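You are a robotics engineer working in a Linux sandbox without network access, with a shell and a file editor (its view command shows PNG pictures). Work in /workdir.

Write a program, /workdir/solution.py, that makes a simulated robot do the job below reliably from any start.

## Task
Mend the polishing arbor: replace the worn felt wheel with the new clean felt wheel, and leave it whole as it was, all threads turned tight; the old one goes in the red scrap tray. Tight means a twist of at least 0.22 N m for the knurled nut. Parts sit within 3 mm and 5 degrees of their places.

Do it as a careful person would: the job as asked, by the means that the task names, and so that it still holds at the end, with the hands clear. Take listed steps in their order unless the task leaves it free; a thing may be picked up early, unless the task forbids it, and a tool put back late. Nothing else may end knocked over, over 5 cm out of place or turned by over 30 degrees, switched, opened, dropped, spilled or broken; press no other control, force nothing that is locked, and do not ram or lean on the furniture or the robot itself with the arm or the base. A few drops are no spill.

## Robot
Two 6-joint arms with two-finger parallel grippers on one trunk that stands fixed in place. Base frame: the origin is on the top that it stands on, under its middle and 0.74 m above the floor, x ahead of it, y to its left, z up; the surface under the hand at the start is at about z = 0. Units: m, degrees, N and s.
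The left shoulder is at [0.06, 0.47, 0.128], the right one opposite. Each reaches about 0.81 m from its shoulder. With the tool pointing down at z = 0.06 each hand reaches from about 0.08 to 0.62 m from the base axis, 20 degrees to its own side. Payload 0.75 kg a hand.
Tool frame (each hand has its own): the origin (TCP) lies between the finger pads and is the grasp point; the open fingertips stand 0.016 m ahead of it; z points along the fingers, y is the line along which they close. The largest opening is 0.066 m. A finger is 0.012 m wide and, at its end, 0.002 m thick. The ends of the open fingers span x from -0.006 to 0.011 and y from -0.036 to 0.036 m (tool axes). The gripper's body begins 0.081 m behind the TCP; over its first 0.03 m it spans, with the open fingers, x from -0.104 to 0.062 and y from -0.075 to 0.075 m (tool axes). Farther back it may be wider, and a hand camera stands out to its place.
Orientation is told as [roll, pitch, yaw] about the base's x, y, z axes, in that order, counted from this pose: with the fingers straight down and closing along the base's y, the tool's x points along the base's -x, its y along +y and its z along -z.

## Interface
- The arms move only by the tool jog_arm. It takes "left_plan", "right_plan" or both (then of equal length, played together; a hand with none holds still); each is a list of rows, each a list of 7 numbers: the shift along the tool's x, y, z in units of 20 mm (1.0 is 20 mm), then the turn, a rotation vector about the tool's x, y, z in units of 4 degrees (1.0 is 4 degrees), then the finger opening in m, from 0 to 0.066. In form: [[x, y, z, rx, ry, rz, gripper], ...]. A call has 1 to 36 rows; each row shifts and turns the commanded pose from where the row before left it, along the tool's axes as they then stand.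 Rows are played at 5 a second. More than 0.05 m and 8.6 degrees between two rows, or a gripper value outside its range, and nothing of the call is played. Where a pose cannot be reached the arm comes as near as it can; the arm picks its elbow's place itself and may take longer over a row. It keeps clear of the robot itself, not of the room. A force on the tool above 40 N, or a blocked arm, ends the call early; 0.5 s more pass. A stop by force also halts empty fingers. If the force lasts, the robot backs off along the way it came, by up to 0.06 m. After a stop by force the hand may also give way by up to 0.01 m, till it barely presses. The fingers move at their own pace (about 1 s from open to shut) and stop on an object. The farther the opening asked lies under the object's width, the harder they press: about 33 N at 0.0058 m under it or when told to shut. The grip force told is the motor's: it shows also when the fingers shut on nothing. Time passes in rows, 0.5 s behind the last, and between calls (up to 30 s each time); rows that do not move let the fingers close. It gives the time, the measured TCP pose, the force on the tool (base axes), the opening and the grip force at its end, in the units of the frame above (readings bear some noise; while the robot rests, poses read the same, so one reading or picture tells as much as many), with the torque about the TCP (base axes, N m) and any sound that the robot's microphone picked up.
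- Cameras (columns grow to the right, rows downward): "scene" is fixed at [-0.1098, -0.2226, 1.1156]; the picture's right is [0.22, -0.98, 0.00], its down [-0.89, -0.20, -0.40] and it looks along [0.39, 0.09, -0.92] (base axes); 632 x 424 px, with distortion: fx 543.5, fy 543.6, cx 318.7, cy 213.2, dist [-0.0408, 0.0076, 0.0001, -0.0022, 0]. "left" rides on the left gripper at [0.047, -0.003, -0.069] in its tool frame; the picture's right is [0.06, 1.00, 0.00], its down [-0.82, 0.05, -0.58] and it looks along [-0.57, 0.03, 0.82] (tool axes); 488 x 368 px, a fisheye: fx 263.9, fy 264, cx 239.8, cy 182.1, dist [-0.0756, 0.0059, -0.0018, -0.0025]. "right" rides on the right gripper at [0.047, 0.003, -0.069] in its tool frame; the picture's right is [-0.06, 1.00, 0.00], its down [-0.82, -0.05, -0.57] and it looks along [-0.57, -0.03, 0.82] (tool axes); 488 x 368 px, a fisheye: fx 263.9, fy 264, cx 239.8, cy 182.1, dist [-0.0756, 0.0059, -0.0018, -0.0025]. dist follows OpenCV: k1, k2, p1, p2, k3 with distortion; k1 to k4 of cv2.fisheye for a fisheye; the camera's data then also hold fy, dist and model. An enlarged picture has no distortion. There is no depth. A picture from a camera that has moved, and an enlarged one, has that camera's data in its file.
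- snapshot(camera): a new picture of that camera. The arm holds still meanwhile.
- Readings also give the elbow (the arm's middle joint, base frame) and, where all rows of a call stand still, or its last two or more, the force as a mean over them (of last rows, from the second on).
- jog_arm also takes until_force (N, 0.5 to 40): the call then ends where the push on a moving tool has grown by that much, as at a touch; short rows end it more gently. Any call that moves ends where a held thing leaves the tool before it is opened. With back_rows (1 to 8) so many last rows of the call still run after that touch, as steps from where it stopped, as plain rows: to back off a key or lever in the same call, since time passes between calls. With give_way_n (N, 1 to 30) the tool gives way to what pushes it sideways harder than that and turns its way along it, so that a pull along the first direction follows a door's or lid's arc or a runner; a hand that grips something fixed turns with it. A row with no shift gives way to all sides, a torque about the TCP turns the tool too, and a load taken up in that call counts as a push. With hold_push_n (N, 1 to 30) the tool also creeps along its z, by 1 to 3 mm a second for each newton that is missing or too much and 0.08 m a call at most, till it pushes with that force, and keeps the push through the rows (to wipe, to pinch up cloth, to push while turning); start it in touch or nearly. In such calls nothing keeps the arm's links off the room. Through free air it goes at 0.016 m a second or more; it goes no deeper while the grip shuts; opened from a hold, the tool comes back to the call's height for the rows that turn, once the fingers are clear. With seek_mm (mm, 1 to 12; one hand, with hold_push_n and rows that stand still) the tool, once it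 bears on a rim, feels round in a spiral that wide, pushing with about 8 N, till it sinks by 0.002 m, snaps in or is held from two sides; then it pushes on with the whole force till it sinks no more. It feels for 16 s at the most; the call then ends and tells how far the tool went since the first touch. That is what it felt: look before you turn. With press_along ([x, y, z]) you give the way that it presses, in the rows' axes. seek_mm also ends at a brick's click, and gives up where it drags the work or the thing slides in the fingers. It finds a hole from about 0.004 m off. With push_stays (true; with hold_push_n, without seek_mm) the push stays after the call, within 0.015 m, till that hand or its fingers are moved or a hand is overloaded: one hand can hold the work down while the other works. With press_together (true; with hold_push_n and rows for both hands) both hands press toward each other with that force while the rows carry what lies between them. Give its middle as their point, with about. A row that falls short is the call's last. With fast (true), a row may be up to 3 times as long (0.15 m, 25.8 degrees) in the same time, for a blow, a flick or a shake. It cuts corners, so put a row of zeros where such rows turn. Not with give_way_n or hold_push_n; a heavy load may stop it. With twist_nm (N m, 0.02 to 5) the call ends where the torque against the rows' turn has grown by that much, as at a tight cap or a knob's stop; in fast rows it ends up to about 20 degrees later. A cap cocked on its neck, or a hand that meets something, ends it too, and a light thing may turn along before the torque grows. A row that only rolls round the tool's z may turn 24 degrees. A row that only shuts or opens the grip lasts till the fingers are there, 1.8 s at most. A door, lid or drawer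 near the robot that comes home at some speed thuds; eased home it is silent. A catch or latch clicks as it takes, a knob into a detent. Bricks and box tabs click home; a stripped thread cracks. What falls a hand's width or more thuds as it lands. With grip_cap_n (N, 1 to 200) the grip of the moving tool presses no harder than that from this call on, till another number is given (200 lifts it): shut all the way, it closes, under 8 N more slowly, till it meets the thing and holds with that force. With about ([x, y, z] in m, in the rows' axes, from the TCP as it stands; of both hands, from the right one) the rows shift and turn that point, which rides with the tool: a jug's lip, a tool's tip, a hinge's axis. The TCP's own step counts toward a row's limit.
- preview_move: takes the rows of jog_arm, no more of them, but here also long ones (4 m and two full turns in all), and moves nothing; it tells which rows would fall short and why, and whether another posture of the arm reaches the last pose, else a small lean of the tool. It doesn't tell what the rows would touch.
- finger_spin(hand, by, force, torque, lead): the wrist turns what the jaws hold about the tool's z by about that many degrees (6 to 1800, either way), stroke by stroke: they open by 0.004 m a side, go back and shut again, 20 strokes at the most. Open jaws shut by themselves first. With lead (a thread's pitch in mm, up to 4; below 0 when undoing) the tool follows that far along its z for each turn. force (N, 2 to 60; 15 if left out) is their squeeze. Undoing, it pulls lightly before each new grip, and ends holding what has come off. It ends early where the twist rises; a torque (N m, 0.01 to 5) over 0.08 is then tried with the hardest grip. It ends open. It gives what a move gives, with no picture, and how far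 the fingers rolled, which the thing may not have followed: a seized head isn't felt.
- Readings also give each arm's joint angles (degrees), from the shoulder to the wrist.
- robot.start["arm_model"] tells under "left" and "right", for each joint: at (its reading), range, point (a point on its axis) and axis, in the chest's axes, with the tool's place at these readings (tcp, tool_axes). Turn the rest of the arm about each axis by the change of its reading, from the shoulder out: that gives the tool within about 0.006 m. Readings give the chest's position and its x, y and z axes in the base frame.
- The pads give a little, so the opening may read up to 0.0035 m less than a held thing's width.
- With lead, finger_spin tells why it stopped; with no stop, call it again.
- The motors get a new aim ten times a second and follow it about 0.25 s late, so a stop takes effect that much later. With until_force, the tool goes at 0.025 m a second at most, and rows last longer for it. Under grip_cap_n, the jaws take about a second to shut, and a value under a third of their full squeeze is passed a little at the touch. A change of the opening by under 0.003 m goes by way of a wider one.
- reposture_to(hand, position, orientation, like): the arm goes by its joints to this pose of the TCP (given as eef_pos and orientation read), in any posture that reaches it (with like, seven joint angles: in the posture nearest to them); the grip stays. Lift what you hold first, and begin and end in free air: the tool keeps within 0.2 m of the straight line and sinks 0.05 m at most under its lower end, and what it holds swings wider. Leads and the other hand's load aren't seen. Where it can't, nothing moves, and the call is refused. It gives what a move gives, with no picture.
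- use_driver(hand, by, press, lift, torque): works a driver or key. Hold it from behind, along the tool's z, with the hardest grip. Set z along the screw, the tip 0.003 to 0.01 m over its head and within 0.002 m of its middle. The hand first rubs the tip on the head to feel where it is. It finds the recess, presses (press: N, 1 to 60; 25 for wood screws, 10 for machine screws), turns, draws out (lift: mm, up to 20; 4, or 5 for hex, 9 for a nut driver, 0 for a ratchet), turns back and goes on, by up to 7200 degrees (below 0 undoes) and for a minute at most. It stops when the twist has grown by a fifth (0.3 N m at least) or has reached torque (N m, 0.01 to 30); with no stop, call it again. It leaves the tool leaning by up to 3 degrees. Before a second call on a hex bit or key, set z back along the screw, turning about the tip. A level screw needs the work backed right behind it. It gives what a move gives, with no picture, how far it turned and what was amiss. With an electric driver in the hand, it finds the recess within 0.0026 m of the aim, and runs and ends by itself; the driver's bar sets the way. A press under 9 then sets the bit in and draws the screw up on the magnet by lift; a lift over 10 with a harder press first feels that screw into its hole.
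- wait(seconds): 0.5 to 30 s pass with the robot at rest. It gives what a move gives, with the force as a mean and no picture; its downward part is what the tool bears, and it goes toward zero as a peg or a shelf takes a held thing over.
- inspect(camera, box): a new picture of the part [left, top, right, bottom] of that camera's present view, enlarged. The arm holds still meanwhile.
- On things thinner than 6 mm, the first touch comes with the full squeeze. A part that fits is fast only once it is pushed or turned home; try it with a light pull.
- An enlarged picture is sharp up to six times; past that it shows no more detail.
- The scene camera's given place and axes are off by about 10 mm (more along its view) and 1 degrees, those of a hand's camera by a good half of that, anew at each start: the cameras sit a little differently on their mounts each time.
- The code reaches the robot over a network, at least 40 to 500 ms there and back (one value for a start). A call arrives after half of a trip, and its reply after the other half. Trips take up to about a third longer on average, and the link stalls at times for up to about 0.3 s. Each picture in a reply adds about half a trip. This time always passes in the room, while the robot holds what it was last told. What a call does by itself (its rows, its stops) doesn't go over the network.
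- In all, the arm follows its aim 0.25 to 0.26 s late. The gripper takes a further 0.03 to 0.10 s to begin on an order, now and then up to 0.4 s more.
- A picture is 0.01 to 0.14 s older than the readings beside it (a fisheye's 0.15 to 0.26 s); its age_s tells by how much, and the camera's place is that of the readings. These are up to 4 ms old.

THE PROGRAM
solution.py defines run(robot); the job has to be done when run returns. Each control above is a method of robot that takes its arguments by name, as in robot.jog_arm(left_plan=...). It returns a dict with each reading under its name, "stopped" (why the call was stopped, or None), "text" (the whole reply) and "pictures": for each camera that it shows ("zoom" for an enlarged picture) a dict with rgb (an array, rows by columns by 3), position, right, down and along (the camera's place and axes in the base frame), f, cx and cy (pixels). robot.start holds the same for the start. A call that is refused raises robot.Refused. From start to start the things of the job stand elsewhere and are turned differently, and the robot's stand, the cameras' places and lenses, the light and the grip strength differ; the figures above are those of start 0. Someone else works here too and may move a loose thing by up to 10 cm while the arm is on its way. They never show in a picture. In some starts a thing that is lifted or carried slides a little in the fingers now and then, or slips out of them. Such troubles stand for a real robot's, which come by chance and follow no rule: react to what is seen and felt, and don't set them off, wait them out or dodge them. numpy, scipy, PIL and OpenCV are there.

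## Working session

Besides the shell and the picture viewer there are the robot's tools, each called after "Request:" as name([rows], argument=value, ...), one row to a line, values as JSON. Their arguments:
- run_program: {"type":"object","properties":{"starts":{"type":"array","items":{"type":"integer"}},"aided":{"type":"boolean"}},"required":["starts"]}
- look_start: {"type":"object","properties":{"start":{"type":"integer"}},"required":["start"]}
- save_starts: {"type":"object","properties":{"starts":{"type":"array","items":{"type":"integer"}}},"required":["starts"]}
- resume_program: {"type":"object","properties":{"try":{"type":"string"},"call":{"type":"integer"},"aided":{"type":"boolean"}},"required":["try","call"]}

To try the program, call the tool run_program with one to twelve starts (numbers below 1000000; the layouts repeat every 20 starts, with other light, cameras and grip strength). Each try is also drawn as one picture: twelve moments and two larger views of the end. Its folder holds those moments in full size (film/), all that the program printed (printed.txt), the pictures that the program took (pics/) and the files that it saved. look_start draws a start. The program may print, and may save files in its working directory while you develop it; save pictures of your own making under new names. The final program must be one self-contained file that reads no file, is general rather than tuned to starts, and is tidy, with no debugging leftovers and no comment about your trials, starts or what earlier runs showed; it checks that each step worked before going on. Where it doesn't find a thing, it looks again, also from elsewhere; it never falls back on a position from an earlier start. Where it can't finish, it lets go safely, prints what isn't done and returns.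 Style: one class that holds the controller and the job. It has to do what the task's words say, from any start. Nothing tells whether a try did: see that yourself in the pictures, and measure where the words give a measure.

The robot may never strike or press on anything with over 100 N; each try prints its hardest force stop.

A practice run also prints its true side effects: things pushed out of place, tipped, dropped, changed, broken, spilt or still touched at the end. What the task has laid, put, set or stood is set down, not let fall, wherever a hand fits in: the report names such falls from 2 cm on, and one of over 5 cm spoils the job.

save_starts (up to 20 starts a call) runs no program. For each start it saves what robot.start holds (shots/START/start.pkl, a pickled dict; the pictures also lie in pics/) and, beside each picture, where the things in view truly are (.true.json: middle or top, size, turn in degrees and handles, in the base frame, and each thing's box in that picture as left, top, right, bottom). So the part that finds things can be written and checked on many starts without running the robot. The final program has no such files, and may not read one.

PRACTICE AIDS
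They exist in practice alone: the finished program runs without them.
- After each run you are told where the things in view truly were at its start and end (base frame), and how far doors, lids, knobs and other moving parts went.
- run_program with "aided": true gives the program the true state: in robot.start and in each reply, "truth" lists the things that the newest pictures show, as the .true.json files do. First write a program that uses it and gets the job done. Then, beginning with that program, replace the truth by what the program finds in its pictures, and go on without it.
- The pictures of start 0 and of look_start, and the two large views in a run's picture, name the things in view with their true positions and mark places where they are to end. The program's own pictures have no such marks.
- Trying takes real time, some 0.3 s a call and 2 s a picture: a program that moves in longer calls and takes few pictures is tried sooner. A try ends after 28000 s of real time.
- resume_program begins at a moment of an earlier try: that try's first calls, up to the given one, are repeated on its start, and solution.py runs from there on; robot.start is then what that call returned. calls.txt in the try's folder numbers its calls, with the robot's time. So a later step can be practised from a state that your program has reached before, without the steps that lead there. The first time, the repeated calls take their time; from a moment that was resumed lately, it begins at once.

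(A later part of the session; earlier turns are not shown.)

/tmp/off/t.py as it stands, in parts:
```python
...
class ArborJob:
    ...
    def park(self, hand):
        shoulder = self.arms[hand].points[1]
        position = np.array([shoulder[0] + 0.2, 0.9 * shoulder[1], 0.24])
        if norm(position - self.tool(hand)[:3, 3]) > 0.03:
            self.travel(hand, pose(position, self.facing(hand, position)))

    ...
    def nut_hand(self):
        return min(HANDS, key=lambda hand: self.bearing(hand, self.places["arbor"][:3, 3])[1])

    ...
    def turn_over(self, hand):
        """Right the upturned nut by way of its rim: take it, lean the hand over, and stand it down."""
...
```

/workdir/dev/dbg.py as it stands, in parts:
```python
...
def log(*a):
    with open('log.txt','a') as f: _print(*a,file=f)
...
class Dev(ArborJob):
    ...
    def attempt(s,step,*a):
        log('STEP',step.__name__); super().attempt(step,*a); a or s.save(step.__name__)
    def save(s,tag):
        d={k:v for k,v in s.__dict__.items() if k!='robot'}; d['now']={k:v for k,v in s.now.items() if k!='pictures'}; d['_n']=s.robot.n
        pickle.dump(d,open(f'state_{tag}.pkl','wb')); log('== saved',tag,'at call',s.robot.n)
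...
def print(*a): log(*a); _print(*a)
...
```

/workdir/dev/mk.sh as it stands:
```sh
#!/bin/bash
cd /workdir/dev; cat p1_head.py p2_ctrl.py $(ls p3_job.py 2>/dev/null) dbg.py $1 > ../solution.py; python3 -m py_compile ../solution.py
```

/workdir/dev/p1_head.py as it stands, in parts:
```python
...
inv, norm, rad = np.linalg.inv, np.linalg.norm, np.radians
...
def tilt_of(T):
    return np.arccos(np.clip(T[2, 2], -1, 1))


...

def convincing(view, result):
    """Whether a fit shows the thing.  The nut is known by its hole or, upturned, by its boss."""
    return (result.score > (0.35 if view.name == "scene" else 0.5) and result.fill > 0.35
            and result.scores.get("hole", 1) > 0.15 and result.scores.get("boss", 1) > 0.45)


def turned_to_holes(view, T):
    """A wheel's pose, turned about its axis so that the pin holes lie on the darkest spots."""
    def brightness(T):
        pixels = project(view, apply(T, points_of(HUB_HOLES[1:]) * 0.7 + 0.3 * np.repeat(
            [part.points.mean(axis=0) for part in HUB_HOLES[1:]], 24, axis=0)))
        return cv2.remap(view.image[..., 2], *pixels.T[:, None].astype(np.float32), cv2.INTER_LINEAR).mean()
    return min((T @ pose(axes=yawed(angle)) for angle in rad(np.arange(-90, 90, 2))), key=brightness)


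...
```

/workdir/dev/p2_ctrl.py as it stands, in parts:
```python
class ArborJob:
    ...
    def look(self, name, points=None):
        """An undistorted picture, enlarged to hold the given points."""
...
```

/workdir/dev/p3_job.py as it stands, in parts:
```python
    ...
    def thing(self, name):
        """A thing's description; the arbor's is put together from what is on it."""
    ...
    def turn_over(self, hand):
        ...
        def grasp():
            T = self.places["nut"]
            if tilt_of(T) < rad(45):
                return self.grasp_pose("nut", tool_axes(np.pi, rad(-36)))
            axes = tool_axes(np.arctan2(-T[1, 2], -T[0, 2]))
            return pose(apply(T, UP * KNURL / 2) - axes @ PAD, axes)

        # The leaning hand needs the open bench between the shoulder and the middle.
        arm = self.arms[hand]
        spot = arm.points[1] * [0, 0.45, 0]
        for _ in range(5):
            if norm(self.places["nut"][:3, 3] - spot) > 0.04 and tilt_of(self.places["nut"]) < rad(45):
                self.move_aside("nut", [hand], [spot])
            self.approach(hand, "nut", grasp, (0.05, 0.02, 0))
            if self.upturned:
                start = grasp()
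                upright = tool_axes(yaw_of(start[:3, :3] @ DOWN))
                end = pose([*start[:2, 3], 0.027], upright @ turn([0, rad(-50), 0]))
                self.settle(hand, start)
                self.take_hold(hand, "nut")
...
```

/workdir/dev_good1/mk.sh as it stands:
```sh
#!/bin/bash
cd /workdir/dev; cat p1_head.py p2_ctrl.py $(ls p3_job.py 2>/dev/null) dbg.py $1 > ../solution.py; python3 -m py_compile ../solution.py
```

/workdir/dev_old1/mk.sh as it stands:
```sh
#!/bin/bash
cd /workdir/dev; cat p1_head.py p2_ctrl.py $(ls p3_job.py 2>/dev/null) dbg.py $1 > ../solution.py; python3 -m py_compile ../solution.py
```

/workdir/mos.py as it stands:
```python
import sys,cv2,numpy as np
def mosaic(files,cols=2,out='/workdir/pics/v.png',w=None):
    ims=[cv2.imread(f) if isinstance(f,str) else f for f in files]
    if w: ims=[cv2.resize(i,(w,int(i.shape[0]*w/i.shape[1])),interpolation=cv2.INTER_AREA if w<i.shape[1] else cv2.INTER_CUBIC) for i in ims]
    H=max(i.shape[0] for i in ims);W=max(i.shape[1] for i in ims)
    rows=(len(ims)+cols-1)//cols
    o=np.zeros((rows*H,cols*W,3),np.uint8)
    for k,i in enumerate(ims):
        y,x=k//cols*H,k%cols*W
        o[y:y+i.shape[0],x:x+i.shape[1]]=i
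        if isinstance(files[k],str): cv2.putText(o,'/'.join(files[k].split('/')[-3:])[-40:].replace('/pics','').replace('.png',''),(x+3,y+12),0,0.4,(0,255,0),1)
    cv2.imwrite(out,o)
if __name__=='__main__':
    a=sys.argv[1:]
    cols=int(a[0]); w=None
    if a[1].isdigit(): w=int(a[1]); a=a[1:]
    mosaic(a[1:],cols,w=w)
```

```bash
cd /workdir && cat > dev/e13.py <<'EOF'
def run(robot):
    s=Dev(robot,'/workdir/runs/025_start130/state_mount_clean_wheel.pkl')
    print('nut',s.places['nut'][:3,3],'arbor',s.places['arbor'][:3,3],'tray',s.places['tray'][:3,3],s.nut_hand())
    s.attempt(s.fit_nut)
    s.park('left'); s.park('right')
EOF
dev/mk.sh e13.py; sed -n 155,176p runs/025_start130/log.txt | cut -c1-220; sed -n 355,385p runs/025_start130/log.txt | cut -c1-220
```

```text
#95 146s jog_ar r 7  [252.7 -29.  182.1] [1.4, -0.8, 66.8] F [-1.4, -4.2, -2.7] M 0.04 g 0.0401 32.7 
#97 150s jog_ar r 12  [  79.4 -200.4  196.3] [0.2, -2.4, 86.8] F [0.7, 7.5, 2.0] M -0.04 g 0.0401 32.9 
#98 152s jog_ar r 6  [  81.5 -199.1   93. ] [0.5, -1.7, 86.3] F [0.3, -2.6, -1.0] M 0.06 g 0.0002 24.6 heard: thud | stopped in row 6 (right hand): the held thing left the tool; the commanded pose is now the measured one
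Setback: the nut slipped out of the fingers.
RECOVER
== saved recover98 at call 98
#100 155s jog_ar r 3  [  80.9 -198.5   93.3] [1.0, -2.0, 86.4] F [-0.5, -0.8, -1.1] M 0.02 g 0.0655 0.0 
#101 157s jog_ar r 5  [  80.8 -199.2  132.7] [1.1, -2.2, 86.5] F [0.1, 0.3, -5.8] M 0.02 g 0.0655 0.1 
CREEP mm   0.0   0.2   0.4 deg   0.0   0.0   0.0
   fit v103 0.03 face:0.04 fill 0.04 moved mm   6.4   2.4  -1.7 deg  -0.6   0.8  -6.2
   fit v103 0.04 face:0.05 fill 0.04 moved mm  -0.9  -3.8  13.4 deg   0.1  -1.2   1.0
   fit v103 0.01 face:0.01 fill 0.03 moved mm   0.0  -0.9   6.5 deg  -0.0  -0.5  -0.7
   fit v103 0.03 face:0.05 fill 0.03 moved mm   1.0  -1.4  11.5 deg  -0.5  -0.4  -5.9
   fit v104 0.19 hole:0.13 face:0.19 fill 0.99 moved mm   0.5 -16.0  -1.2 deg   5.3  -1.1  -9.4
   fit v104 0.75 hole:0.62 face:0.79 fill 0.85 moved mm   1.4  -0.6  -7.1 deg  -5.0  -3.1  -2.1
   fit v105 0.59 hole:0.21 face:0.71 fill 0.90 moved mm  -0.8   0.7  -0.3 deg   2.3   2.2   0.1
   fit v105 0.63 hole:0.21 face:0.76 fill 0.90 moved mm  -0.9   0.7  -0.2 deg   2.2   2.5  -1.9
   fit v105 0.59 hole:0.21 face:0.70 fill 0.90 moved mm  -0.9   0.7  -0.2 deg   2.4   2.6  -0.4
   fit v105 0.63 hole:0.21 face:0.76 fill 0.90 moved mm  -0.0   0.2  -0.3 deg   2.9   2.2  -1.7
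NOTE nut [ 100.8 -231.9   -7.2] tilt 2.9 yaw -3.9 
== saved remove_nut at call 105
STEP scrap_worn_wheel
== saved mount_clean_wheel at call 227
STEP fit_nut
#229 307s jog_ar l 20  [257.5 419.6 248.4] [-5.1, 1.4, -13.3] F [3.1, -1.0, -0.8] M 0.05 g 0.066 0.0 
#230 310s jog_ar r 14  [ 101.9 -230.6  192.2] [-0.8, 0.9, 81.0] F [-1.0, -6.2, -1.8] M -0.04 g 0.066 0.1 
#231 312s jog_ar r 6  [ 101.6 -225.9   85.6] [-0.4, 0.6, 81.6] F [0.1, 1.1, 4.6] M 0.07 g 0.066 0.0 
CREEP mm  -0.1  -0.2  -0.2 deg  -0.1   0.0  -0.0
   fit v233 0.61 hole:0.33 face:0.70 fill 0.90 moved mm   0.1   1.0   0.4 deg   2.0   0.3  -0.7
   fit v233 0.65 hole:0.37 face:0.74 fill 0.90 moved mm   0.1   0.9   0.6 deg   1.8   0.3   0.3
   fit v233 0.65 hole:0.36 face:0.75 fill 0.90 moved mm   0.1   0.9   0.5 deg   1.8   0.3   1.4
   fit v233 0.67 hole:0.38 face:0.76 fill 0.90 moved mm   0.0  -0.1   0.1 deg   1.9   0.3  -0.3
NOTE nut [ 100.9 -230.9   -6.7] tilt 1.0 yaw -4.2 
#234 315s jog_ar r 2  [ 100.7 -228.1   44.9] [0.3, -0.7, 81.3] F [0.2, 1.0, 4.5] M 0.06 g 0.066 0.0 
CREEP mm   0.2   0.3  -0.6 deg   0.1  -0.0  -0.0
   fit v236 0.67 hole:0.33 face:0.79 fill 0.90 moved mm   0.9   0.5   0.5 deg   0.4  -0.2  -0.4
   fit v236 0.38 hole:0.04 face:0.50 fill 0.90 moved mm   0.9  -1.3   0.4 deg  -4.3   0.1  -0.5
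   fit v236 0.35 hole:0.07 face:0.45 fill 0.88 moved mm  -0.6  -2.5   2.6 deg  -6.0   2.1   0.1
   fit v236 0.58 hole:0.25 face:0.70 fill 0.90 moved mm  -0.0   0.0  -0.0 deg   0.5  -0.2  -0.2
NOTE nut [ 101.8 -230.4   -6.2] tilt 0.7 yaw -4.6 
#237 318s jog_ar r 2  [ 102.9 -227.9   17.5] [0.4, -1.2, 82.1] F [-0.8, -2.8, 20.3] M 0.21 g 0.0659 0.1 
CREEP mm   0.0   0.1   0.0 deg   0.1  -0.0   0.1
   fit v239 0.63 hole:0.27 face:0.75 fill 0.90 moved mm   0.1  -0.1   0.7 deg   0.0   0.4  -1.1
   fit v239 0.47 hole:0.25 face:0.55 fill 0.90 moved mm   0.0  -0.8   1.2 deg  -1.2   0.8   2.1
   fit v239 0.48 hole:0.22 face:0.57 fill 0.90 moved mm   0.0  -0.7   1.1 deg  -1.2   0.6  -1.7
   fit v239 0.50 hole:0.25 face:0.59 fill 0.90 moved mm  -0.1  -0.5   0.4 deg  -0.8   0.6  -3.9
NOTE nut [ 101.9 -230.5   -5.5] tilt 0.5 yaw -5.7 
#248 328s jog_ar r 3  [  95.4 -226.9   17.7] [0.7, -1.4, 81.7] F [-0.7, -2.0, -1.5] M 0.06 g 0.0479 0.1 stopped in row 1 (right hand): the force on the tool passed its limit at 40 N (the readings are from after the stop)
Setback: the fingers did not shut on the nut.
RECOVER
== saved recover248 at call 248
#249 330s jog_ar r 1  [  95.1 -226.8   17.7] [0.6, -1.4, 80.8] F [0.2, -1.5, -0.1] M 0.01 g 0.0405 32.7 stopped in row 1 (right hand): the force on the tool passed its limit at 48 N (the readings are from after the stop)
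#250 331s jog_ar r 3  [  95.4 -227.2   18. ] [0.5, -1.3, 80.9] F [-0.6, -1.4, 0.1] M 0.09 g 0.0657 0.0 
```

Request:
resume_program(try="025_start130", call=227)

```text
start 130: the program ran to its end; ended at 540 s after 120 calls; force stops 0; side effects: none; picture: runs/026_start130/film.png
truly, at the start (base frame, m): clean felt wheel middle [0.282, 0.21, 0.022], turned 117.0 degrees; knurled nut middle [0.255, -0.03, 0.126], turned -90.0 degrees; worn felt wheel middle [0.255, -0.03, 0.095], turned -90.0 degrees; felt scrap top [0.26, -0.26, 0.004], turned -93.0 degrees; red scrap tray middle [0.26, -0.26, 0.015], turned -93.0 degrees; leaflet middle [0.555, 0.012, 0.133], turned -84.0 degrees
truly, at the end (base frame, m): clean felt wheel middle [0.255, -0.03, 0.095], turned 90.0 degrees; knurled nut middle [0.255, -0.03, 0.126], turned 157.0 degrees; worn felt wheel middle [0.266, -0.256, 0.026], turned -106.0 degrees; felt scrap top [0.264, -0.256, 0.004], turned -93.0 degrees; red scrap tray middle [0.264, -0.256, 0.015], turned -93.0 degrees
nut [ 0.1008 -0.2319 -0.0072] arbor [ 0.2522 -0.027   0.    ] tray [ 0.259  -0.2575 -0.001 ] right
```

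```bash
cd /workdir && grep -v '   fit\|CREEP' runs/026_start130/log.txt | cut -c1-200 | head -90
```

```text
nut [ 0.1008 -0.2319 -0.0072] arbor [ 0.2522 -0.027   0.    ] tray [ 0.259  -0.2575 -0.001 ] right
STEP fit_nut
#229 305s jog_ar l 20  [258.6 420.4 250.6] [-5.6, 1.2, -13.5] F [1.6, -1.2, -1.7] M 0.04 g 0.0659 0.1 
#230 308s jog_ar r 14  [ 101.4 -231.3  189. ] [-0.8, 1.2, 81.4] F [-0.7, -5.5, -2.9] M -0.01 g 0.0659 0.0 
#231 310s jog_ar r 6  [ 101.7 -226.7   84.5] [-0.3, 0.9, 81.6] F [0.2, 0.5, 4.2] M 0.0 g 0.0659 0.1 
NOTE nut [  78.5 -209.4   -1.6] tilt 0.5 yaw -7.7  
#236 317s jog_ar r 6  [ 101.7 -228.   187.7] [-0.5, 1.1, 81.4] F [0.3, 1.1, -5.6] M -0.01 g 0.0659 0.0 
#237 318s jog_ar r 2  [  79.4 -209.7  189.8] [0.9, -1.2, 81.4] F [-1.1, -5.0, -2.8] M 0.04 g 0.0659 0.0 
#238 320s jog_ar r 6  [  78.3 -204.5   90.7] [1.3, -1.5, 81.4] F [-0.7, 0.8, 4.1] M 0.02 g 0.0659 0.1 
NOTE nut [  78.9 -210.    -1.5] tilt 0.7 yaw -8.4  
#241 324s jog_ar r 2  [  79.7 -207.6   49.9] [0.6, -1.0, 81.3] F [0.7, 0.7, 4.5] M -0.02 g 0.0659 0.0 
NOTE nut [  79.3 -210.    -1.2] tilt 0.5 yaw -7.3  
#244 327s jog_ar r 2  [  79.8 -207.8   20.1] [0.6, -1.2, 81.0] F [1.3, 1.7, 3.7] M 0.0 g 0.0659 0.1 
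NOTE nut [  79.4 -209.8   -0.6] tilt 0.5 yaw -6.4  
#253 337s jog_ar r 3  [  79.9 -207.5   19.4] [0.8, -1.5, 81.7] F [0.6, 4.2, -0.3] M 0.0 g 0.0405 32.9 
#254 340s jog_ar r 12  [  79.6 -210.2   87.2] [0.7, -0.8, 80.9] F [0.0, 0.8, -7.0] M 0.04 g 0.0405 32.9 
#255 342s jog_ar r 6  [  79.4 -212.4  187.2] [0.8, -0.5, 80.7] F [-0.2, -0.3, -6.2] M -0.01 g 0.0405 32.5 
#256 345s jog_ar r 12  [251.  -27.1 188.8] [1.3, -1.1, 67.6] F [-6.8, -11.1, -6.5] M 0.07 g 0.0405 32.6 
#260 350s jog_ar r 7  [253.1 -26.8 181.8] [-1.6, 0.6, -149.8] F [5.6, 11.6, 2.5] M 0.03 g 0.0404 33.0 
HOLD True nut mm  -0.2   0.0   0.0 deg   0.3  -0.4   0.0 pos [ 2.  -0.  19.8]
LOWER nut 5.8/2 2.8/2 0.0/8 -0.1/13
NOTE nut [252.2 -27.  127. ] tilt 0.0 yaw 0.9 stack 
#273 372s jog_ar r 36 {'twist_nm': 0.15} [252.4 -28.8 144.7] [0.8, 2.1, -76.0] F [-1.8, -3.4, 5.0] M 0.03 g 0.04 31.3 
NOTE nut [252.2 -27.  125.6] tilt 0.0 yaw 0.9 stack 
PULL False 2.1/-22 2.0/3
#277 376s jog_ar r 3  [252.2 -29.2 147.1] [0.7, 2.4, -76.3] F [3.7, 6.7, -0.6] M 0.02 g 0.0551 0.1 
#278 379s jog_ar r 14  [252.2 -29.5 147.7] [-2.0, 1.5, -149.9] F [3.1, 6.2, 1.4] M 0.0 g 0.0551 0.0 
NOTE nut [252.  -27.2 125.5] tilt 0.3 yaw 0.4 stack 
#283 385s jog_ar r 3  [251.1 -27.6 146.3] [-1.7, 0.7, -148.5] F [-4.4, -9.5, 0.4] M -0.03 g 0.0411 32.6 
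#284 396s jog_ar r 36 {'twist_nm': 0.15} [252.7 -28.3 145. ] [0.1, 1.6, -76.2] F [-0.4, -3.9, 3.5] M 0.05 g 0.0411 33.1 
NOTE nut [252.  -27.2 124.1] tilt 0.3 yaw 0.4 stack 
TWIST 0.05 roll -143
#285 397s jog_ar r 3  [252.8 -27.4 145.1] [0.3, 1.8, -76.3] F [-0.9, -2.2, 1.3] M 0.06 g 0.0552 0.0 
#286 401s jog_ar r 14  [252.4 -26.3 145.3] [-1.9, 0.8, -150.4] F [-0.1, -1.2, 0.2] M 0.03 g 0.0552 0.1 
NOTE nut [251.8 -27.2 124. ] tilt 0.2 yaw -0.1 stack 
#292 407s jog_ar r 3  [251.8 -27.2 145.2] [-1.8, 1.1, -149.1] F [2.8, 5.6, 0.8] M -0.01 g 0.0404 33.7 
#293 419s jog_ar r 36 {'twist_nm': 0.15} [252.2 -26.9 144.4] [1.0, 2.1, -76.5] F [3.2, 4.4, -1.2] M 0.01 g 0.0401 31.6 
NOTE nut [251.8 -27.2 122.6] tilt 0.2 yaw -0.1 stack 
TWIST 0.01 roll -143
#294 420s jog_ar r 3  [250.9 -27.9 144.6] [0.8, 1.8, -76.6] F [1.8, 3.7, -2.9] M 0.03 g 0.055 0.1 
#295 424s jog_ar r 14  [249.5 -28.2 145.3] [-1.7, 0.9, -149.7] F [2.5, 5.1, -0.8] M -0.02 g 0.055 0.1 
NOTE nut [251.8 -27.1 122.7] tilt 0.3 yaw -0.4 stack 
#301 431s jog_ar r 3  [251.6 -27.3 143.6] [-1.6, 1.1, -148.7] F [-3.6, -7.3, 0.1] M 0.01 g 0.0413 32.3 
#302 441s jog_ar r 36 {'twist_nm': 0.15} [252.2 -27.5 141.9] [0.2, 1.5, -76.5] F [2.4, 4.7, 6.4] M 0.06 g 0.0413 33.0 
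NOTE nut [251.8 -27.1 121.3] tilt 0.3 yaw -0.4 stack 
TWIST 0.05 roll -143
#303 442s jog_ar r 3  [252.8 -26.5 142.1] [0.4, 1.8, -76.9] F [-0.6, -2.3, -0.9] M 0.02 g 0.0552 0.0 
#304 446s jog_ar r 14  [251.5 -26.5 142.2] [-1.4, 0.9, -149.9] F [1.8, 0.7, 2.4] M 0.01 g 0.0552 0.1 
NOTE nut [252.  -27.4 121.1] tilt 0.3 yaw 0.4 stack 
#310 453s jog_ar r 3  [250.8 -27.7 141. ] [-1.7, 0.9, -149.1] F [4.0, 10.6, 0.0] M -0.02 g 0.0412 32.8 
#311 465s jog_ar r 36 {'twist_nm': 0.15} [252.2 -27.4 140.6] [0.7, 2.1, -76.8] F [3.9, 8.1, -2.0] M 0.05 g 0.0402 30.3 
NOTE nut [252.  -27.4 119.7] tilt 0.3 yaw 0.4 stack 
TWIST 0.05 roll -143
#312 466s jog_ar r 3  [251.6 -28.7 140.7] [0.4, 1.8, -77.1] F [0.9, 3.1, -2.4] M 0.01 g 0.0547 0.0 
#313 470s jog_ar r 14  [251.6 -28.7 141.8] [-1.8, 1.1, -150.0] F [6.5, 13.0, 1.5] M -0.02 g 0.0547 0.0 
NOTE nut [251.8 -27.4 120. ] tilt 0.3 yaw 1.3 stack 
#318 475s jog_ar r 3  [251.7 -27.3 141.2] [-1.7, 0.8, -148.5] F [-0.8, -1.9, 3.6] M -0.01 g 0.0413 32.5 
#319 483s jog_ar r 36 {'twist_nm': 0.15} [252.4 -27.6 139.8] [0.3, 1.5, -76.0] F [-2.3, -5.2, -0.4] M 0.06 g 0.041 33.0 
NOTE nut [251.8 -27.4 118.6] tilt 0.3 yaw 1.3 stack 
TWIST 0.06 roll -142
#320 485s jog_ar r 3  [252.4 -27.5 139.9] [0.3, 1.5, -76.6] F [-2.3, -4.9, -2.8] M 0.01 g 0.055 0.1 
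#321 488s jog_ar r 14  [252.6 -27.5 140. ] [-1.3, 0.7, -150.0] F [-1.1, -0.5, 1.6] M 0.01 g 0.055 0.0 
NOTE nut [252.  -27.2 118.5] tilt 0.3 yaw 0.9 stack 
#325 493s jog_ar r 3  [252.2 -27.1 140.1] [-1.5, 0.7, -149.0] F [5.2, 9.1, 1.2] M -0.06 g 0.0407 33.1 
#326 507s jog_ar r 36 {'twist_nm': 0.15} [252.1 -26.1 139.3] [0.4, 1.9, -76.0] F [4.9, 10.2, -0.4] M 0.06 g 0.0403 30.7 
NOTE nut [252.  -27.2 117.1] tilt 0.3 yaw 0.9 stack 
TWIST 0.06 roll -143
#327 509s jog_ar r 3  [251.6 -26.1 139.6] [0.3, 2.0, -76.4] F [2.7, 5.3, -2.9] M 0.01 g 0.0551 0.0 
#328 512s jog_ar r 14  [251.6 -27.  140.2] [-1.7, 0.8, -150.2] F [2.7, 6.7, -1.2] M 0.02 g 0.0551 0.1 
NOTE nut [251.9 -27.1 116.9] tilt 0.2 yaw 1.3 stack 
#333 518s jog_ar r 3  [251.8 -27.2 138.2] [-1.7, 1.0, -149.0] F [-1.4, -4.1, 2.3] M 0.05 g 0.0412 33.1 
#334 520s jog_ar r 36 {'twist_nm': 0.15} [252.5 -27.3 138. ] [-2.0, -0.5, 167.2] F [-0.8, -2.5, -2.0] M -0.35 g 0.0411 32.7 stopped in row 7 (right hand): the torque grew by the amount asked; the comm
NOTE nut [251.9 -27.1 116.9] tilt 0.2 yaw 1.3 stack 
NOTE nut [251.7 -26.9 116.8] tilt 0.2 yaw 1.3 stack 
TWIST 0.10 roll 102
TWIST 0.31 roll 102
TWIST 0.37 roll 101
TWIST 0.41 roll 100
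#342 528s jog_ar r 3  [254.2 -25.5 137.6] [-2.8, -0.1, 167.8] F [3.0, 5.2, 2.3] M 0.03 g 0.0656 0.1 
#343 530s jog_ar r 5  [254.9 -24.8 172.7] [-3.0, 0.2, 169.2] F [0.1, 1.4, -5.1] M 0.02 g 0.0656 0.0 
NOTE nut [252.2 -27.1 117. ] tilt 0.5 yaw 0.9 stack 
== saved fit_nut at call 345
#347 540s jog_ar r 31  [ 272.8 -423.7  241.7] [2.9, -1.6, 14.7] F [5.7, 0.6, 3.0] M -0.06 g 0.0656 0.1 
```

View /workdir/runs/026_start130/film.png

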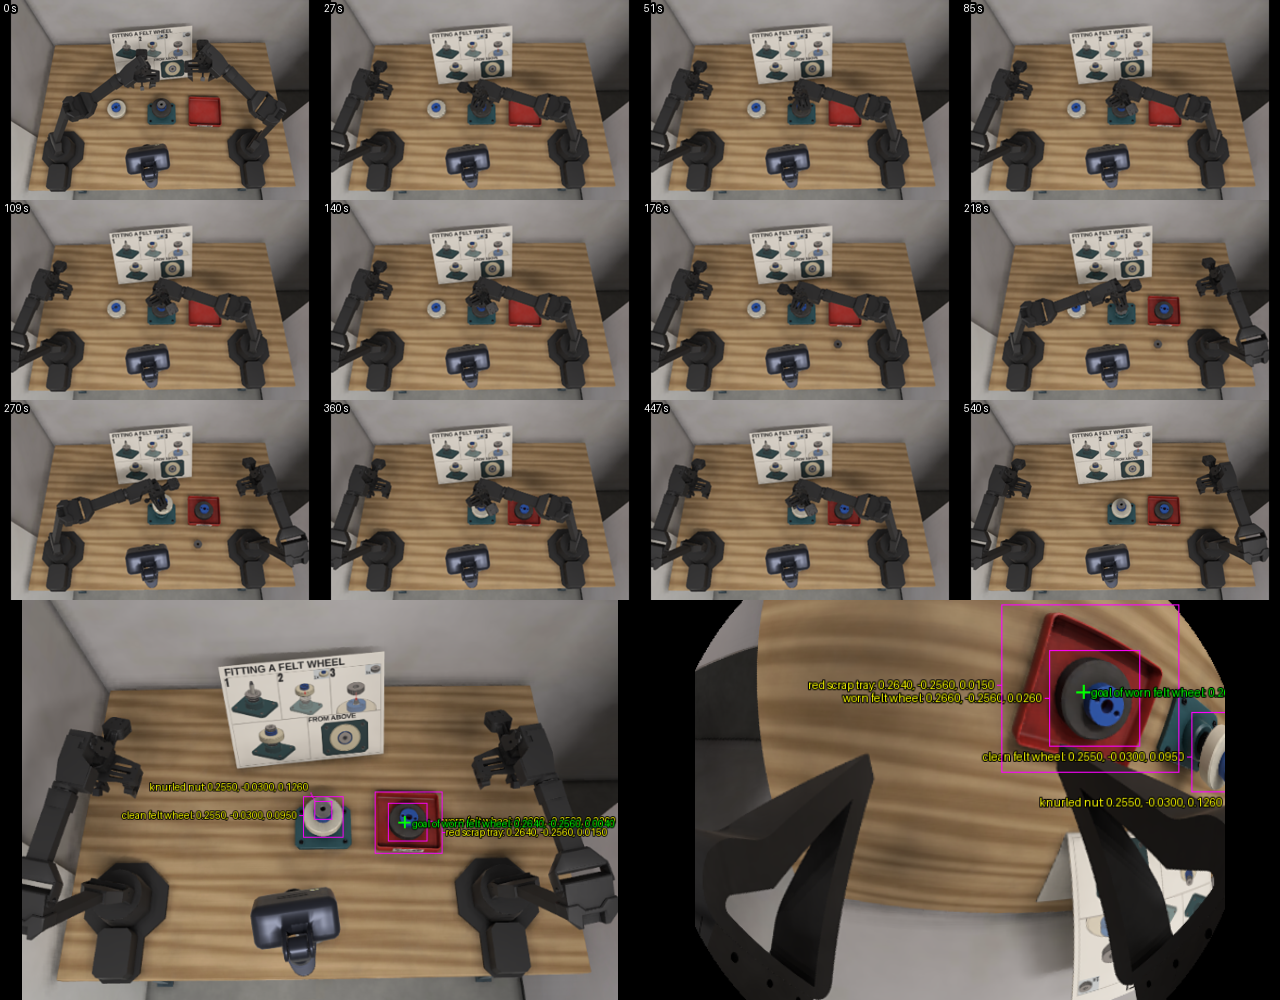

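```bash
cd /workdir && cat > dev/flip.py <<'EOF'
class Flip(Dev):
    forced=0
    @property
    def upturned(s): return s.forced>0 or s.__dict__.get('_up',False)
    @upturned.setter
    def upturned(s,v): s.__dict__['_up']=v
    def release(s,*a):
        if len(a)>1: s.forced-=1
        super().release(*a)
        if len(a)>1: s.look('scene'); log('REAL upturned',s._up); s.save('rel%d'%s.robot.n)
EOF
cat > dev/e13.py <<'EOF'
def run(robot):
    s=Flip(robot,'/workdir/runs/025_start130/state_mount_clean_wheel.pkl')
    s.forced=2
    try:
        s.turn_over(s.nut_hand())
    except (Setback,Trouble) as e: print('EXC',e)
    s.save('end')
EOF
cat dev/flip.py dev/e13.py > dev/e14.py; dev/mk.sh e14.py
```

```text
(no output)
```

Request:
resume_program(try="025_start130", call=227)

```text
start 130: the program ran to its end; ended at 459 s after 109 calls; force stops 0; side effects: none; picture: runs/027_start130/film.png
truly, at the start (base frame, m): clean felt wheel middle [0.282, 0.21, 0.022], turned 117.0 degrees; knurled nut middle [0.255, -0.03, 0.126], turned -90.0 degrees; worn felt wheel middle [0.255, -0.03, 0.095], turned -90.0 degrees; felt scrap top [0.26, -0.26, 0.004], turned -93.0 degrees; red scrap tray middle [0.26, -0.26, 0.015], turned -93.0 degrees; leaflet middle [0.555, 0.012, 0.133], turned -84.0 degrees
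truly, at the end (base frame, m): clean felt wheel middle [0.255, -0.03, 0.095], turned 90.0 degrees; knurled nut middle [-0.012, -0.213, 0.021], turned -88.0 degrees; worn felt wheel middle [0.266, -0.256, 0.026], turned -106.0 degrees; felt scrap top [0.264, -0.256, 0.004], turned -93.0 degrees; red scrap tray middle [0.264, -0.256, 0.015], turned -93.0 degrees
EXC the nut is nowhere to be seen
```

```bash
cd /workdir && grep -v 'CREEP' runs/027_start130/log.txt | cut -c1-170 | awk '/   fit/{c++; if(c<=0)print; next}{print}' | head -70; grep -n 'LOWER' runs/027_start130/log.txt; ls runs/027_start130/*.png | tr '\n' ' '
```

```text
#229 305s jog_ar l 20  [258.4 420.  249.7] [-5.6, 1.2, -13.5] F [2.9, -1.1, -0.8] M 0.01 g 0.0659 0.1 
#230 308s jog_ar r 14  [ 101.8 -231.8  189.4] [-0.8, 1.2, 81.5] F [-0.7, -6.2, -2.8] M -0.05 g 0.0659 0.0 
#231 310s jog_ar r 6  [ 101.7 -226.6   84.7] [-0.4, 0.8, 81.4] F [0.4, 0.9, 4.6] M 0.03 g 0.0659 0.0 
NOTE nut [  78.5 -209.6   -1.8] tilt 0.5 yaw -2.1  UPTURNED
#236 317s jog_ar r 6  [ 101.5 -227.4  187.8] [-0.4, 0.9, 81.3] F [0.4, 1.2, -4.8] M -0.03 g 0.0659 0.1 
#237 318s jog_ar r 2  [  80.2 -209.6  189.4] [0.9, -0.6, 81.2] F [0.0, -5.7, -3.7] M 0.02 g 0.0659 0.1 
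#238 320s jog_ar r 6  [  77.8 -204.5   90.5] [1.1, -1.5, 81.7] F [-0.2, 0.6, 4.3] M 0.03 g 0.0659 0.1 
NOTE nut [  78.9 -210.1   -1.4] tilt 0.7 yaw -1.5  UPTURNED
#241 324s jog_ar r 2  [  79.6 -207.1   50.7] [0.8, -1.3, 81.1] F [-0.8, 1.5, 3.7] M -0.03 g 0.0659 0.0 
NOTE nut [  79.3 -209.8   -0.9] tilt 0.5 yaw -0.6  UPTURNED
#244 328s jog_ar r 2  [  79.6 -208.2   19.9] [0.4, -1.2, 81.0] F [0.9, 1.3, 4.2] M -0.05 g 0.0659 0.2 
NOTE nut [  79.5 -209.9   -0.5] tilt 0.5 yaw -2.3  UPTURNED
#249 334s jog_ar r 3  [  80.4 -208.7   19.4] [0.9, -1.2, 81.4] F [0.3, 4.1, 0.7] M 0.05 g 0.0404 32.9 
#250 337s jog_ar r 12  [  80.3 -210.9   87.2] [0.7, -0.7, 81.1] F [1.0, 1.1, -6.8] M -0.03 g 0.0404 32.6 
#251 339s jog_ar r 6  [  81.  -212.8  187.8] [0.7, -0.7, 81.1] F [-0.1, -0.6, -6.2] M 0.01 g 0.0404 32.9 
#252 340s jog_ar r 6  [   1.1 -212.4  188.3] [-0.1, -1.4, 104.0] F [1.6, -5.8, -3.6] M -0.01 g 0.0404 32.5 
#253 342s jog_ar r 6  [  -0.  -207.6   92.2] [0.1, -2.1, 104.0] F [0.2, 0.7, 3.0] M 0.03 g 0.0401 32.6 
HOLD True nut mm   0.4  -0.4   2.3 deg   0.0   3.5   1.8 pos [ 1.6  0.1 22. ]
#257 346s jog_ar r 3  [  -0.5 -209.8   38.6] [0.1, -5.5, 103.9] F [0.4, 1.2, 3.5] M 0.08 g 0.0401 32.2 
LOWER nut 13.1/3 10.4/3 7.5/3 4.6/3 1.9/2 -0.1/16
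NOTE nut [   0.1 -209.5   -0.1] tilt 0.4 yaw 18.6  UPTURNED
#265 354s jog_ar r 3  [  -0.2 -208.6   22.4] [0.1, -6.0, 104.1] F [-1.2, 0.1, 1.1] M 0.03 g 0.0664 0.1 
#266 356s jog_ar r 5  [   0.5 -209.3   60.3] [-0.1, -5.9, 104.0] F [-0.1, 0.4, -5.8] M -0.03 g 0.0664 0.1 
NOTE nut [  -0.4 -209.8   -0.7] tilt 0.6 yaw 18.7  UPTURNED
#269 360s jog_ar r 7  [   0.5 -210.5  189.7] [-0.1, -5.8, 104.1] F [-1.1, 0.3, -4.8] M -0.01 g 0.0664 0.0 
#270 364s jog_ar r 18  [  -7.2 -208.3  190.9] [-1.4, 35.1, 179.9] F [-4.7, 5.5, 1.6] M -0.17 g 0.0664 0.1 
#271 366s jog_ar r 7  [  -7.7 -208.    69.9] [-1.8, 35.0, 179.8] F [-0.4, 1.0, 4.4] M -0.17 g 0.0664 0.0 
NOTE nut [  -0.9 -215.9   -4. ] tilt 1.2 yaw 22.0  UPTURNED
#274 370s jog_ar r 2  [  -7.8 -214.5   35.4] [-2.3, 36.5, 179.7] F [-1.6, 2.1, 3.9] M -0.15 g 0.0664 0.0 
NOTE nut [  -1.3 -215.6   -3. ] tilt 3.5 yaw 21.7  UPTURNED
NOTE nut [  -0.9 -214.3   -2.8] tilt 3.0 yaw 22.0  UPTURNED
#282 380s jog_ar r 3  [  -6.  -213.4   15.9] [0.9, 33.4, -178.3] F [-1.7, 3.2, -0.4] M -0.01 g 0.0414 32.8 
#283 381s jog_ar r 5  [  -5.7 -215.8   39.5] [1.3, 33.6, -178.3] F [0.0, 0.1, -7.9] M 0.14 g 0.0414 32.6 
#284 385s jog_ar r 17  [  -6.4 -213.3   46.8] [-3.4, -50.1, -175.7] F [-2.0, -5.6, -0.8] M -0.03 g 0.0414 32.5 
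LOWER nut 17.8/2 14.8/3 12.0/2 8.4/2 6.0/3 3.0/4 0.3/3 -0.8/11
NOTE nut [ -24.  -212.2   19.1] tilt 86.1 yaw 22.6  UPTURNED
#294 394s jog_ar r 3  [  -6.1 -211.5   26.6] [-2.9, -50.6, -176.1] F [-0.7, -0.3, -2.8] M -0.05 g 0.0662 0.1 
#295 396s jog_ar r 5  [  -6.2 -211.5   65.5] [-2.2, -50.9, -176.7] F [-0.8, -0.4, -6.0] M -0.19 g 0.0662 0.0 
#296 399s jog_ar r 11  [  -5.3 -212.8   65.5] [-1.5, -0.5, -178.3] F [1.5, -6.2, -0.2] M -0.04 g 0.0662 0.1 
#306 410s jog_ar r 2  [  -4.7 -214.3  104.5] [-1.5, -0.5, -178.2] F [-0.8, 0.0, -5.4] M 0.04 g 0.0662 0.1 
#314 420s jog_ar r 5  [  -4.2 -214.5  189.9] [-1.4, -0.5, -178.3] F [-0.1, 0.9, -5.0] M -0.02 g 0.0662 0.1 
#315 427s jog_ar r 33  [ 258.8 -421.3  239. ] [2.3, 0.4, 14.3] F [-5.2, -0.2, -4.1] M 0.02 g 0.0662 0.0 
#318 432s jog_ar l 14  [194.  116.  286.3] [-2.8, 3.2, 0.0] F [-3.8, 8.8, -6.5] M 0.0 g 0.0659 0.0 
#321 437s jog_ar l 15  [260.9 421.  246.6] [-5.1, 2.6, -13.0] F [3.7, -1.2, 3.1] M 0.01 g 0.0659 0.1 
#322 440s jog_ar r 14  [ 199.3 -119.3  280.2] [2.1, 0.1, 1.0] F [-2.9, -8.3, -6.2] M 0.02 g 0.0662 0.0 
#326 447s jog_ar r 15  [ 261.4 -422.6  243.3] [2.1, -0.4, 13.9] F [5.7, 1.0, 5.4] M 0.01 g 0.0662 0.1 
#327 449s jog_ar l 7  [198.4 298.8 284. ] [-2.5, 3.7, 0.1] F [-3.2, 3.9, -5.2] M 0.03 g 0.0659 0.1 
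#330 452s jog_ar l 7  [261.4 420.2 245.5] [-4.7, 3.2, -13.2] F [1.1, -0.3, 4.2] M -0.03 g 0.0659 0.1 
#331 454s jog_ar r 7  [ 200.2 -301.5  279.5] [1.7, 0.6, 1.2] F [-2.5, -3.2, -5.9] M 0.04 g 0.0662 0.0 
#334 458s jog_ar r 7  [ 261.2 -420.7  241.3] [1.7, 0.0, 14.2] F [0.6, 0.4, 3.8] M 0.01 g 0.0662 0.0 
EXC the nut is nowhere to be seen
== saved end at call 336
99:LOWER nut 13.1/3 10.4/3 7.5/3 4.6/3 1.9/2 -0.1/16
166:LOWER nut 17.8/2 14.8/3 12.0/2 8.4/2 6.0/3 3.0/4 0.3/3 -0.8/11
runs/027_start130/film.png runs/027_start130/v233_right.png runs/027_start130/v234_right.png runs/027_start130/v235_right.png runs/027_start130/v240_right.png runs/027_start130/v243_right.png runs/027_start130/v246_right.png runs/027_start130/v255_right.png runs/027_start130/v256_right.png runs/027_start130/v268_right.png runs/027_start130/v273_right.png runs/027_start130/v276_right.png runs/027_start130/v279_right.png runs/027_start130/v298_right.png runs/027_start130/v299_right.png runs/027_start130/v300_right.png runs/027_start130/v301_right.png runs/027_start130/v302_right.png runs/027_start130/v303_right.png runs/027_start130/v304_right.png runs/027_start130/v305_right.png runs/027_start130/v308_right.png runs/027_start130/v309_right.png runs/027_start130/v310_right.png runs/027_start130/v311_right.png runs/027_start130/v312_right.png runs/027_start130/v313_right.png runs/027_start130/v317_scene.png runs/027_start130/v320_left.png runs/027_start130/v324_right.png runs/027_start130/v325_right.png runs/027_start130/v329_left.png runs/027_start130/v333_right.png runs/027_start130/v336_scene.png 
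```

```bash
cd /workdir && R=runs/027_start130; sed -n '166,200p' $R/log.txt | cut -c1-150; python3 mos.py 3 420 $R/v273_right.png $R/v279_right.png $R/v298_right.png $R/v299_right.png $R/v308_right.png $R/v317_scene.png
```

```text
LOWER nut 17.8/2 14.8/3 12.0/2 8.4/2 6.0/3 3.0/4 0.3/3 -0.8/11
NOTE nut [ -24.  -212.2   19.1] tilt 86.1 yaw 22.6  UPTURNED
#294 394s jog_ar r 3  [  -6.1 -211.5   26.6] [-2.9, -50.6, -176.1] F [-0.7, -0.3, -2.8] M -0.05 g 0.0662 0.1 
#295 396s jog_ar r 5  [  -6.2 -211.5   65.5] [-2.2, -50.9, -176.7] F [-0.8, -0.4, -6.0] M -0.19 g 0.0662 0.0 
#296 399s jog_ar r 11  [  -5.3 -212.8   65.5] [-1.5, -0.5, -178.3] F [1.5, -6.2, -0.2] M -0.04 g 0.0662 0.1 
CREEP mm   0.0   0.2   0.1 deg   0.0   0.0   0.0
   fit v298 0.15 face:0.19 fill 0.40 moved mm -18.7   0.6 -16.1 deg  -0.7  -1.9   2.3
   fit v298 0.72 hole:0.74 face:0.71 fill 0.02 moved mm  -3.8   0.7   0.9 deg  -0.4   4.6   1.9
   fit v298 0.12 hole:0.04 face:0.15 fill 0.01 moved mm   1.2  -1.1  -2.0 deg  -1.0  -7.6   2.1
   fit v298 0.22 hole:0.08 face:0.26 fill 0.35 moved mm   4.3  -0.9   7.9 deg   1.5   2.0   1.7
   fit v298 0.16 boss:0.19 face:0.14 fill 0.45 moved mm -15.5   0.4 -14.7 deg  -5.4  -1.3   3.9
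   fit v298 0.28 boss:0.10 face:0.42 fill 0.02 moved mm   1.4   0.6   6.1 deg  -2.2   9.4   1.7
   fit v298 0.16 boss:0.05 face:0.25 fill 0.11 moved mm  -0.0   0.2   0.8 deg   3.7   1.1   0.2
   fit v298 0.19 boss:0.25 face:0.14 fill 0.39 moved mm   6.3  -1.5  11.9 deg   1.9   5.2   3.3
   fit v298 0.15 boss:0.13 face:0.17 fill 0.37 moved mm -15.2  -0.7 -14.9 deg   3.8  -0.5   3.1
   fit v298 0.28 boss:0.14 face:0.39 fill 0.04 moved mm   1.8  -0.2   7.9 deg  -2.6   4.9   0.0
   fit v298 0.33 boss:0.12 face:0.49 fill 0.01 moved mm  -0.1  -0.0   0.2 deg  -0.8   0.4   0.1
   fit v298 0.20 boss:0.23 face:0.18 fill 0.39 moved mm   0.0   0.7   0.5 deg   1.9  -1.6  -0.7
   fit v299 0.38 hole:0.38 face:0.38 fill 0.74 moved mm  -4.6   4.6 -11.0 deg   1.3   1.3  -8.0
   fit v300 0.35 hole:0.22 face:0.40 fill 0.76 moved mm  -8.9  -3.0 -12.4 deg  -1.2  -0.6   5.4
   fit v300 0.28 hole:0.16 face:0.31 fill 0.66 moved mm  -5.0   2.4  -9.6 deg   2.8  -3.3  -2.2
   fit v300 0.32 hole:0.16 face:0.37 fill 0.67 moved mm  -0.8  -0.2  -1.5 deg   2.6  -0.7   1.1
   fit v300 0.25 hole:0.25 face:0.26 fill 0.77 moved mm  -6.3  -1.6 -11.0 deg   0.8  -3.5   6.5
   fit v300 0.22 boss:0.08 face:0.34 fill 0.76 moved mm  -4.9  -3.3 -12.1 deg  -0.9   0.6   5.8
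   fit v300 0.13 boss:0.21 face:0.08 fill 0.54 moved mm  -6.5   3.5 -17.1 deg  -5.4 -15.8 -11.3
   fit v300 0.05 boss:0.08 face:0.03 fill 0.61 moved mm   0.6  -0.1   1.3 deg   2.6   0.7  -0.6
   fit v300 0.22 boss:0.16 face:0.26 fill 0.72 moved mm  -4.3  -1.1 -10.7 deg  -0.0  -5.9   5.3
   fit v300 0.28 boss:0.13 face:0.39 fill 0.75 moved mm  -0.1  -0.1  -0.0 deg   0.1   0.3   0.2
   fit v300 0.20 boss:0.14 face:0.25 fill 0.71 moved mm  -4.4   2.9  -9.9 deg   1.9  -5.2  -5.5
   fit v300 0.27 boss:0.21 face:0.31 fill 0.73 moved mm   0.5  -0.1   0.2 deg   0.0  -0.8   0.1
   fit v300 0.27 boss:0.17 face:0.35 fill 0.72 moved mm   0.8   0.0  -0.2 deg  -0.9  -1.5  -0.0
   fit v299 0.30 face:0.60 fill 0.99 moved mm  11.7   5.2  15.4 deg  -2.6  -5.5 -37.1
   fit v301 0.00  fill 0.00 moved mm   0.0   0.0   0.0 deg   0.0   0.0   0.0
   fit v301 0.00  fill 0.00 moved mm   0.0   0.0   0.0 deg   0.0   0.0   0.0
   fit v301 0.00  fill 0.00 moved mm   0.0   0.0   0.0 deg   0.0   0.0   0.0
```

View /workdir/pics/v.png

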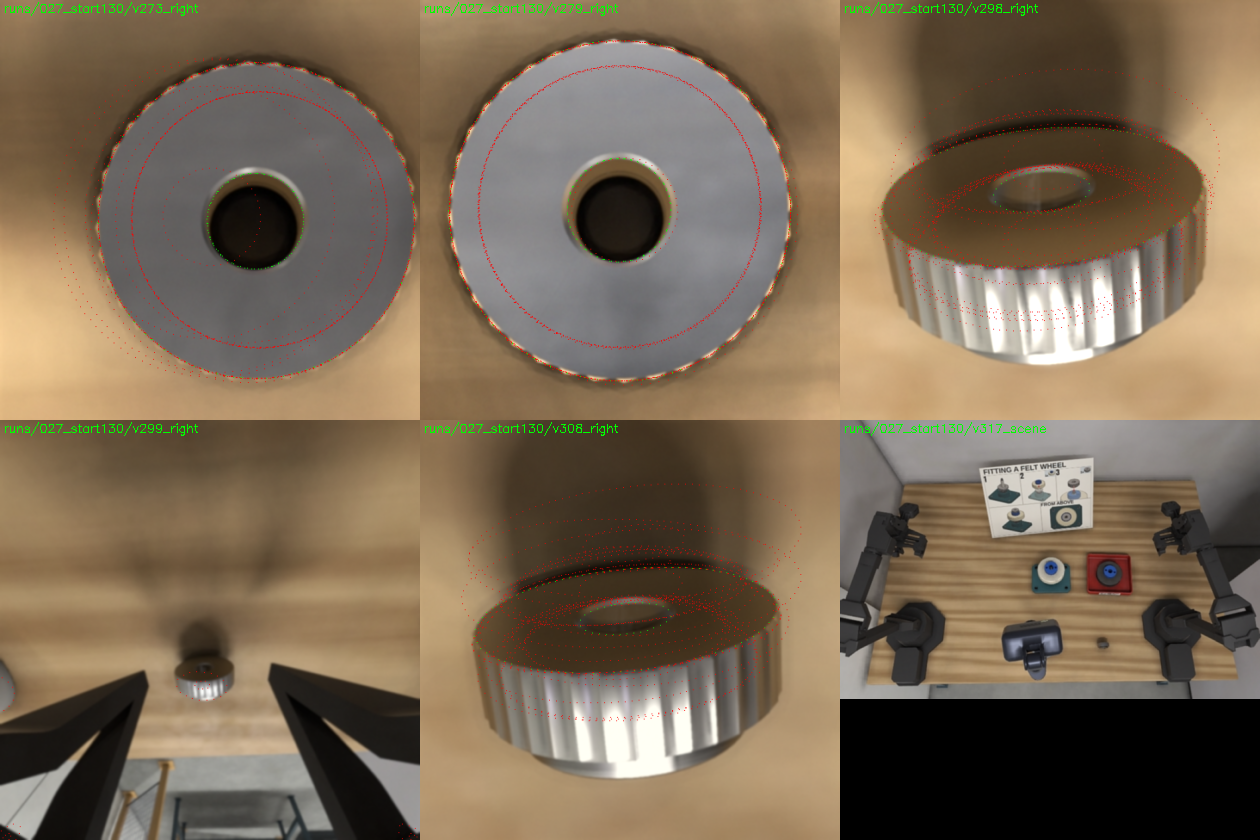

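```bash
cd /workdir && python3 - <<'EOF'
p='dev/p1_head.py'; s=open(p).read()
old=s[s.index('def convincing('):s.index('def turned_to_holes')]
new='''def on_edge(T):
    return tilt_of(T) > rad(45)


def convincing(view, result):
    """Whether a fit shows the thing.

    The nut is known by its hole or, upturned, by its boss; on edge it mirrors the bench's colour.
    """
    return (result.score > (0.35 if view.name == "scene" else 0.5)
            and (result.fill > 0.35 or on_edge(result.pose))
            and result.scores.get("hole", 1) > 0.15 and result.scores.get("boss", 1) > 0.45)


'''
s=s.replace(old,new); open(p,'w').write(s)
p='dev/p3_job.py'; s=open(p).read()
s=s.replace('if tilt_of(T) < rad(45):','if not on_edge(T):').replace('and tilt_of(self.places["nut"]) < rad(45):','and not on_edge(self.places["nut"]):')
open(p,'w').write(s)
EOF
dev/mk.sh e14.py
```

```text
(no output)
```

Request:
resume_program(try="025_start130", call=227)

```text
start 130: the program ran to its end; ended at 345 s after 31 calls; force stops 0; side effects: none; picture: runs/028_start130/film.png
truly, at the start (base frame, m): clean felt wheel middle [0.282, 0.21, 0.022], turned 117.0 degrees; knurled nut middle [0.255, -0.03, 0.126], turned -90.0 degrees; worn felt wheel middle [0.255, -0.03, 0.095], turned -90.0 degrees; felt scrap top [0.26, -0.26, 0.004], turned -93.0 degrees; red scrap tray middle [0.26, -0.26, 0.015], turned -93.0 degrees; leaflet middle [0.555, 0.012, 0.133], turned -84.0 degrees
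truly, at the end (base frame, m): clean felt wheel middle [0.255, -0.03, 0.095], turned 90.0 degrees; knurled nut middle [0.005, -0.21, 0.009], turned -64.0 degrees; worn felt wheel middle [0.266, -0.256, 0.026], turned -106.0 degrees; felt scrap top [0.264, -0.256, 0.004], turned -93.0 degrees; red scrap tray middle [0.264, -0.256, 0.015], turned -93.0 degrees
EXC the nut slipped out of the fingers
```

```bash
cd /workdir && for s in 122 123 124 126 127 129 131 132 133; do echo $s $(grep -c Setback runs/025_start$s/log.txt) $(grep 'saved mount' runs/025_start$s/log.txt) $(grep 'NOTE nut' runs/025_start$s/log.txt | grep -v stack | tail -1); done
```

```text
122 0 == saved mount_clean_wheel at call 247 NOTE nut [ 139.8 -180.6 -0.6] tilt 1.2 yaw 152.4
123 1 == saved mount_clean_wheel at call 260 NOTE nut [200.1 219.7 0.5] tilt 0.2 yaw 145.3
124 0 == saved mount_clean_wheel at call 227 NOTE nut [139.8 159.7 0.6] tilt 0.4 yaw 129.6
126 0 == saved mount_clean_wheel at call 232 NOTE nut [ 81.1 -198.9 0.4] tilt 0.6 yaw 165.3
127 0 == saved mount_clean_wheel at call 225 NOTE nut [ 81.8 160.7 0.8] tilt 1.2 yaw 118.8
129 0 == saved mount_clean_wheel at call 233 NOTE nut [140.3 179. -1.3] tilt 0.7 yaw 128.3
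131 0 == saved mount_clean_wheel at call 232 NOTE nut [ 80.4 199.6 -0.8] tilt 0.7 yaw 133.6
132 0 == saved mount_clean_wheel at call 232 NOTE nut [140.2 159.4 -1.2] tilt 1.1 yaw 129.7
133 1 == saved mount_clean_wheel at call 225 NOTE nut [185.4 149.1 -0.4] tilt 0.2 yaw 115.2
```

```bash
cd /workdir && cat > dev/e13.py <<'EOF'
def run(robot):
    s=Flip(robot,'/workdir/runs/025_start124/state_mount_clean_wheel.pkl')
    s.forced=2
    def go(): s.turn_over(s.nut_hand())
    try:
        s.attempt(go)
    except (Setback,Trouble) as e: print('EXC',e)
    s.save('end')
EOF
cat dev/flip.py dev/e13.py > dev/e14.py; dev/mk.sh e14.py
```

```text
(no output)
```

Request:
resume_program(try="025_start124", call=227)

```text
start 124: the program ran to its end; ended at 316 s after 21 calls; force stops 0; side effects: felt nut is still touched; picture: runs/029_start124/film.png
truly, at the start (base frame, m): clean felt wheel middle [0.318, 0.204, 0.022], turned -82.0 degrees; knurled nut middle [0.305, 0.02, 0.126], turned -90.0 degrees; worn felt wheel middle [0.305, 0.02, 0.095], turned -90.0 degrees; felt scrap top [0.31, -0.21, 0.004], turned -93.0 degrees; red scrap tray middle [0.31, -0.21, 0.015], turned -93.0 degrees; leaflet middle [0.567, 0.08, 0.133], turned -91.0 degrees
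truly, at the end (base frame, m): clean felt wheel middle [0.305, 0.02, 0.095], turned -90.0 degrees; knurled nut middle [-0.001, 0.219, 0.079], turned -147.0 degrees; worn felt wheel middle [0.312, -0.204, 0.026], turned -105.0 degrees; felt scrap top [0.311, -0.209, 0.004], turned -93.0 degrees; red scrap tray middle [0.311, -0.209, 0.015], turned -93.0 degrees
EXC there is no room on the bench
```

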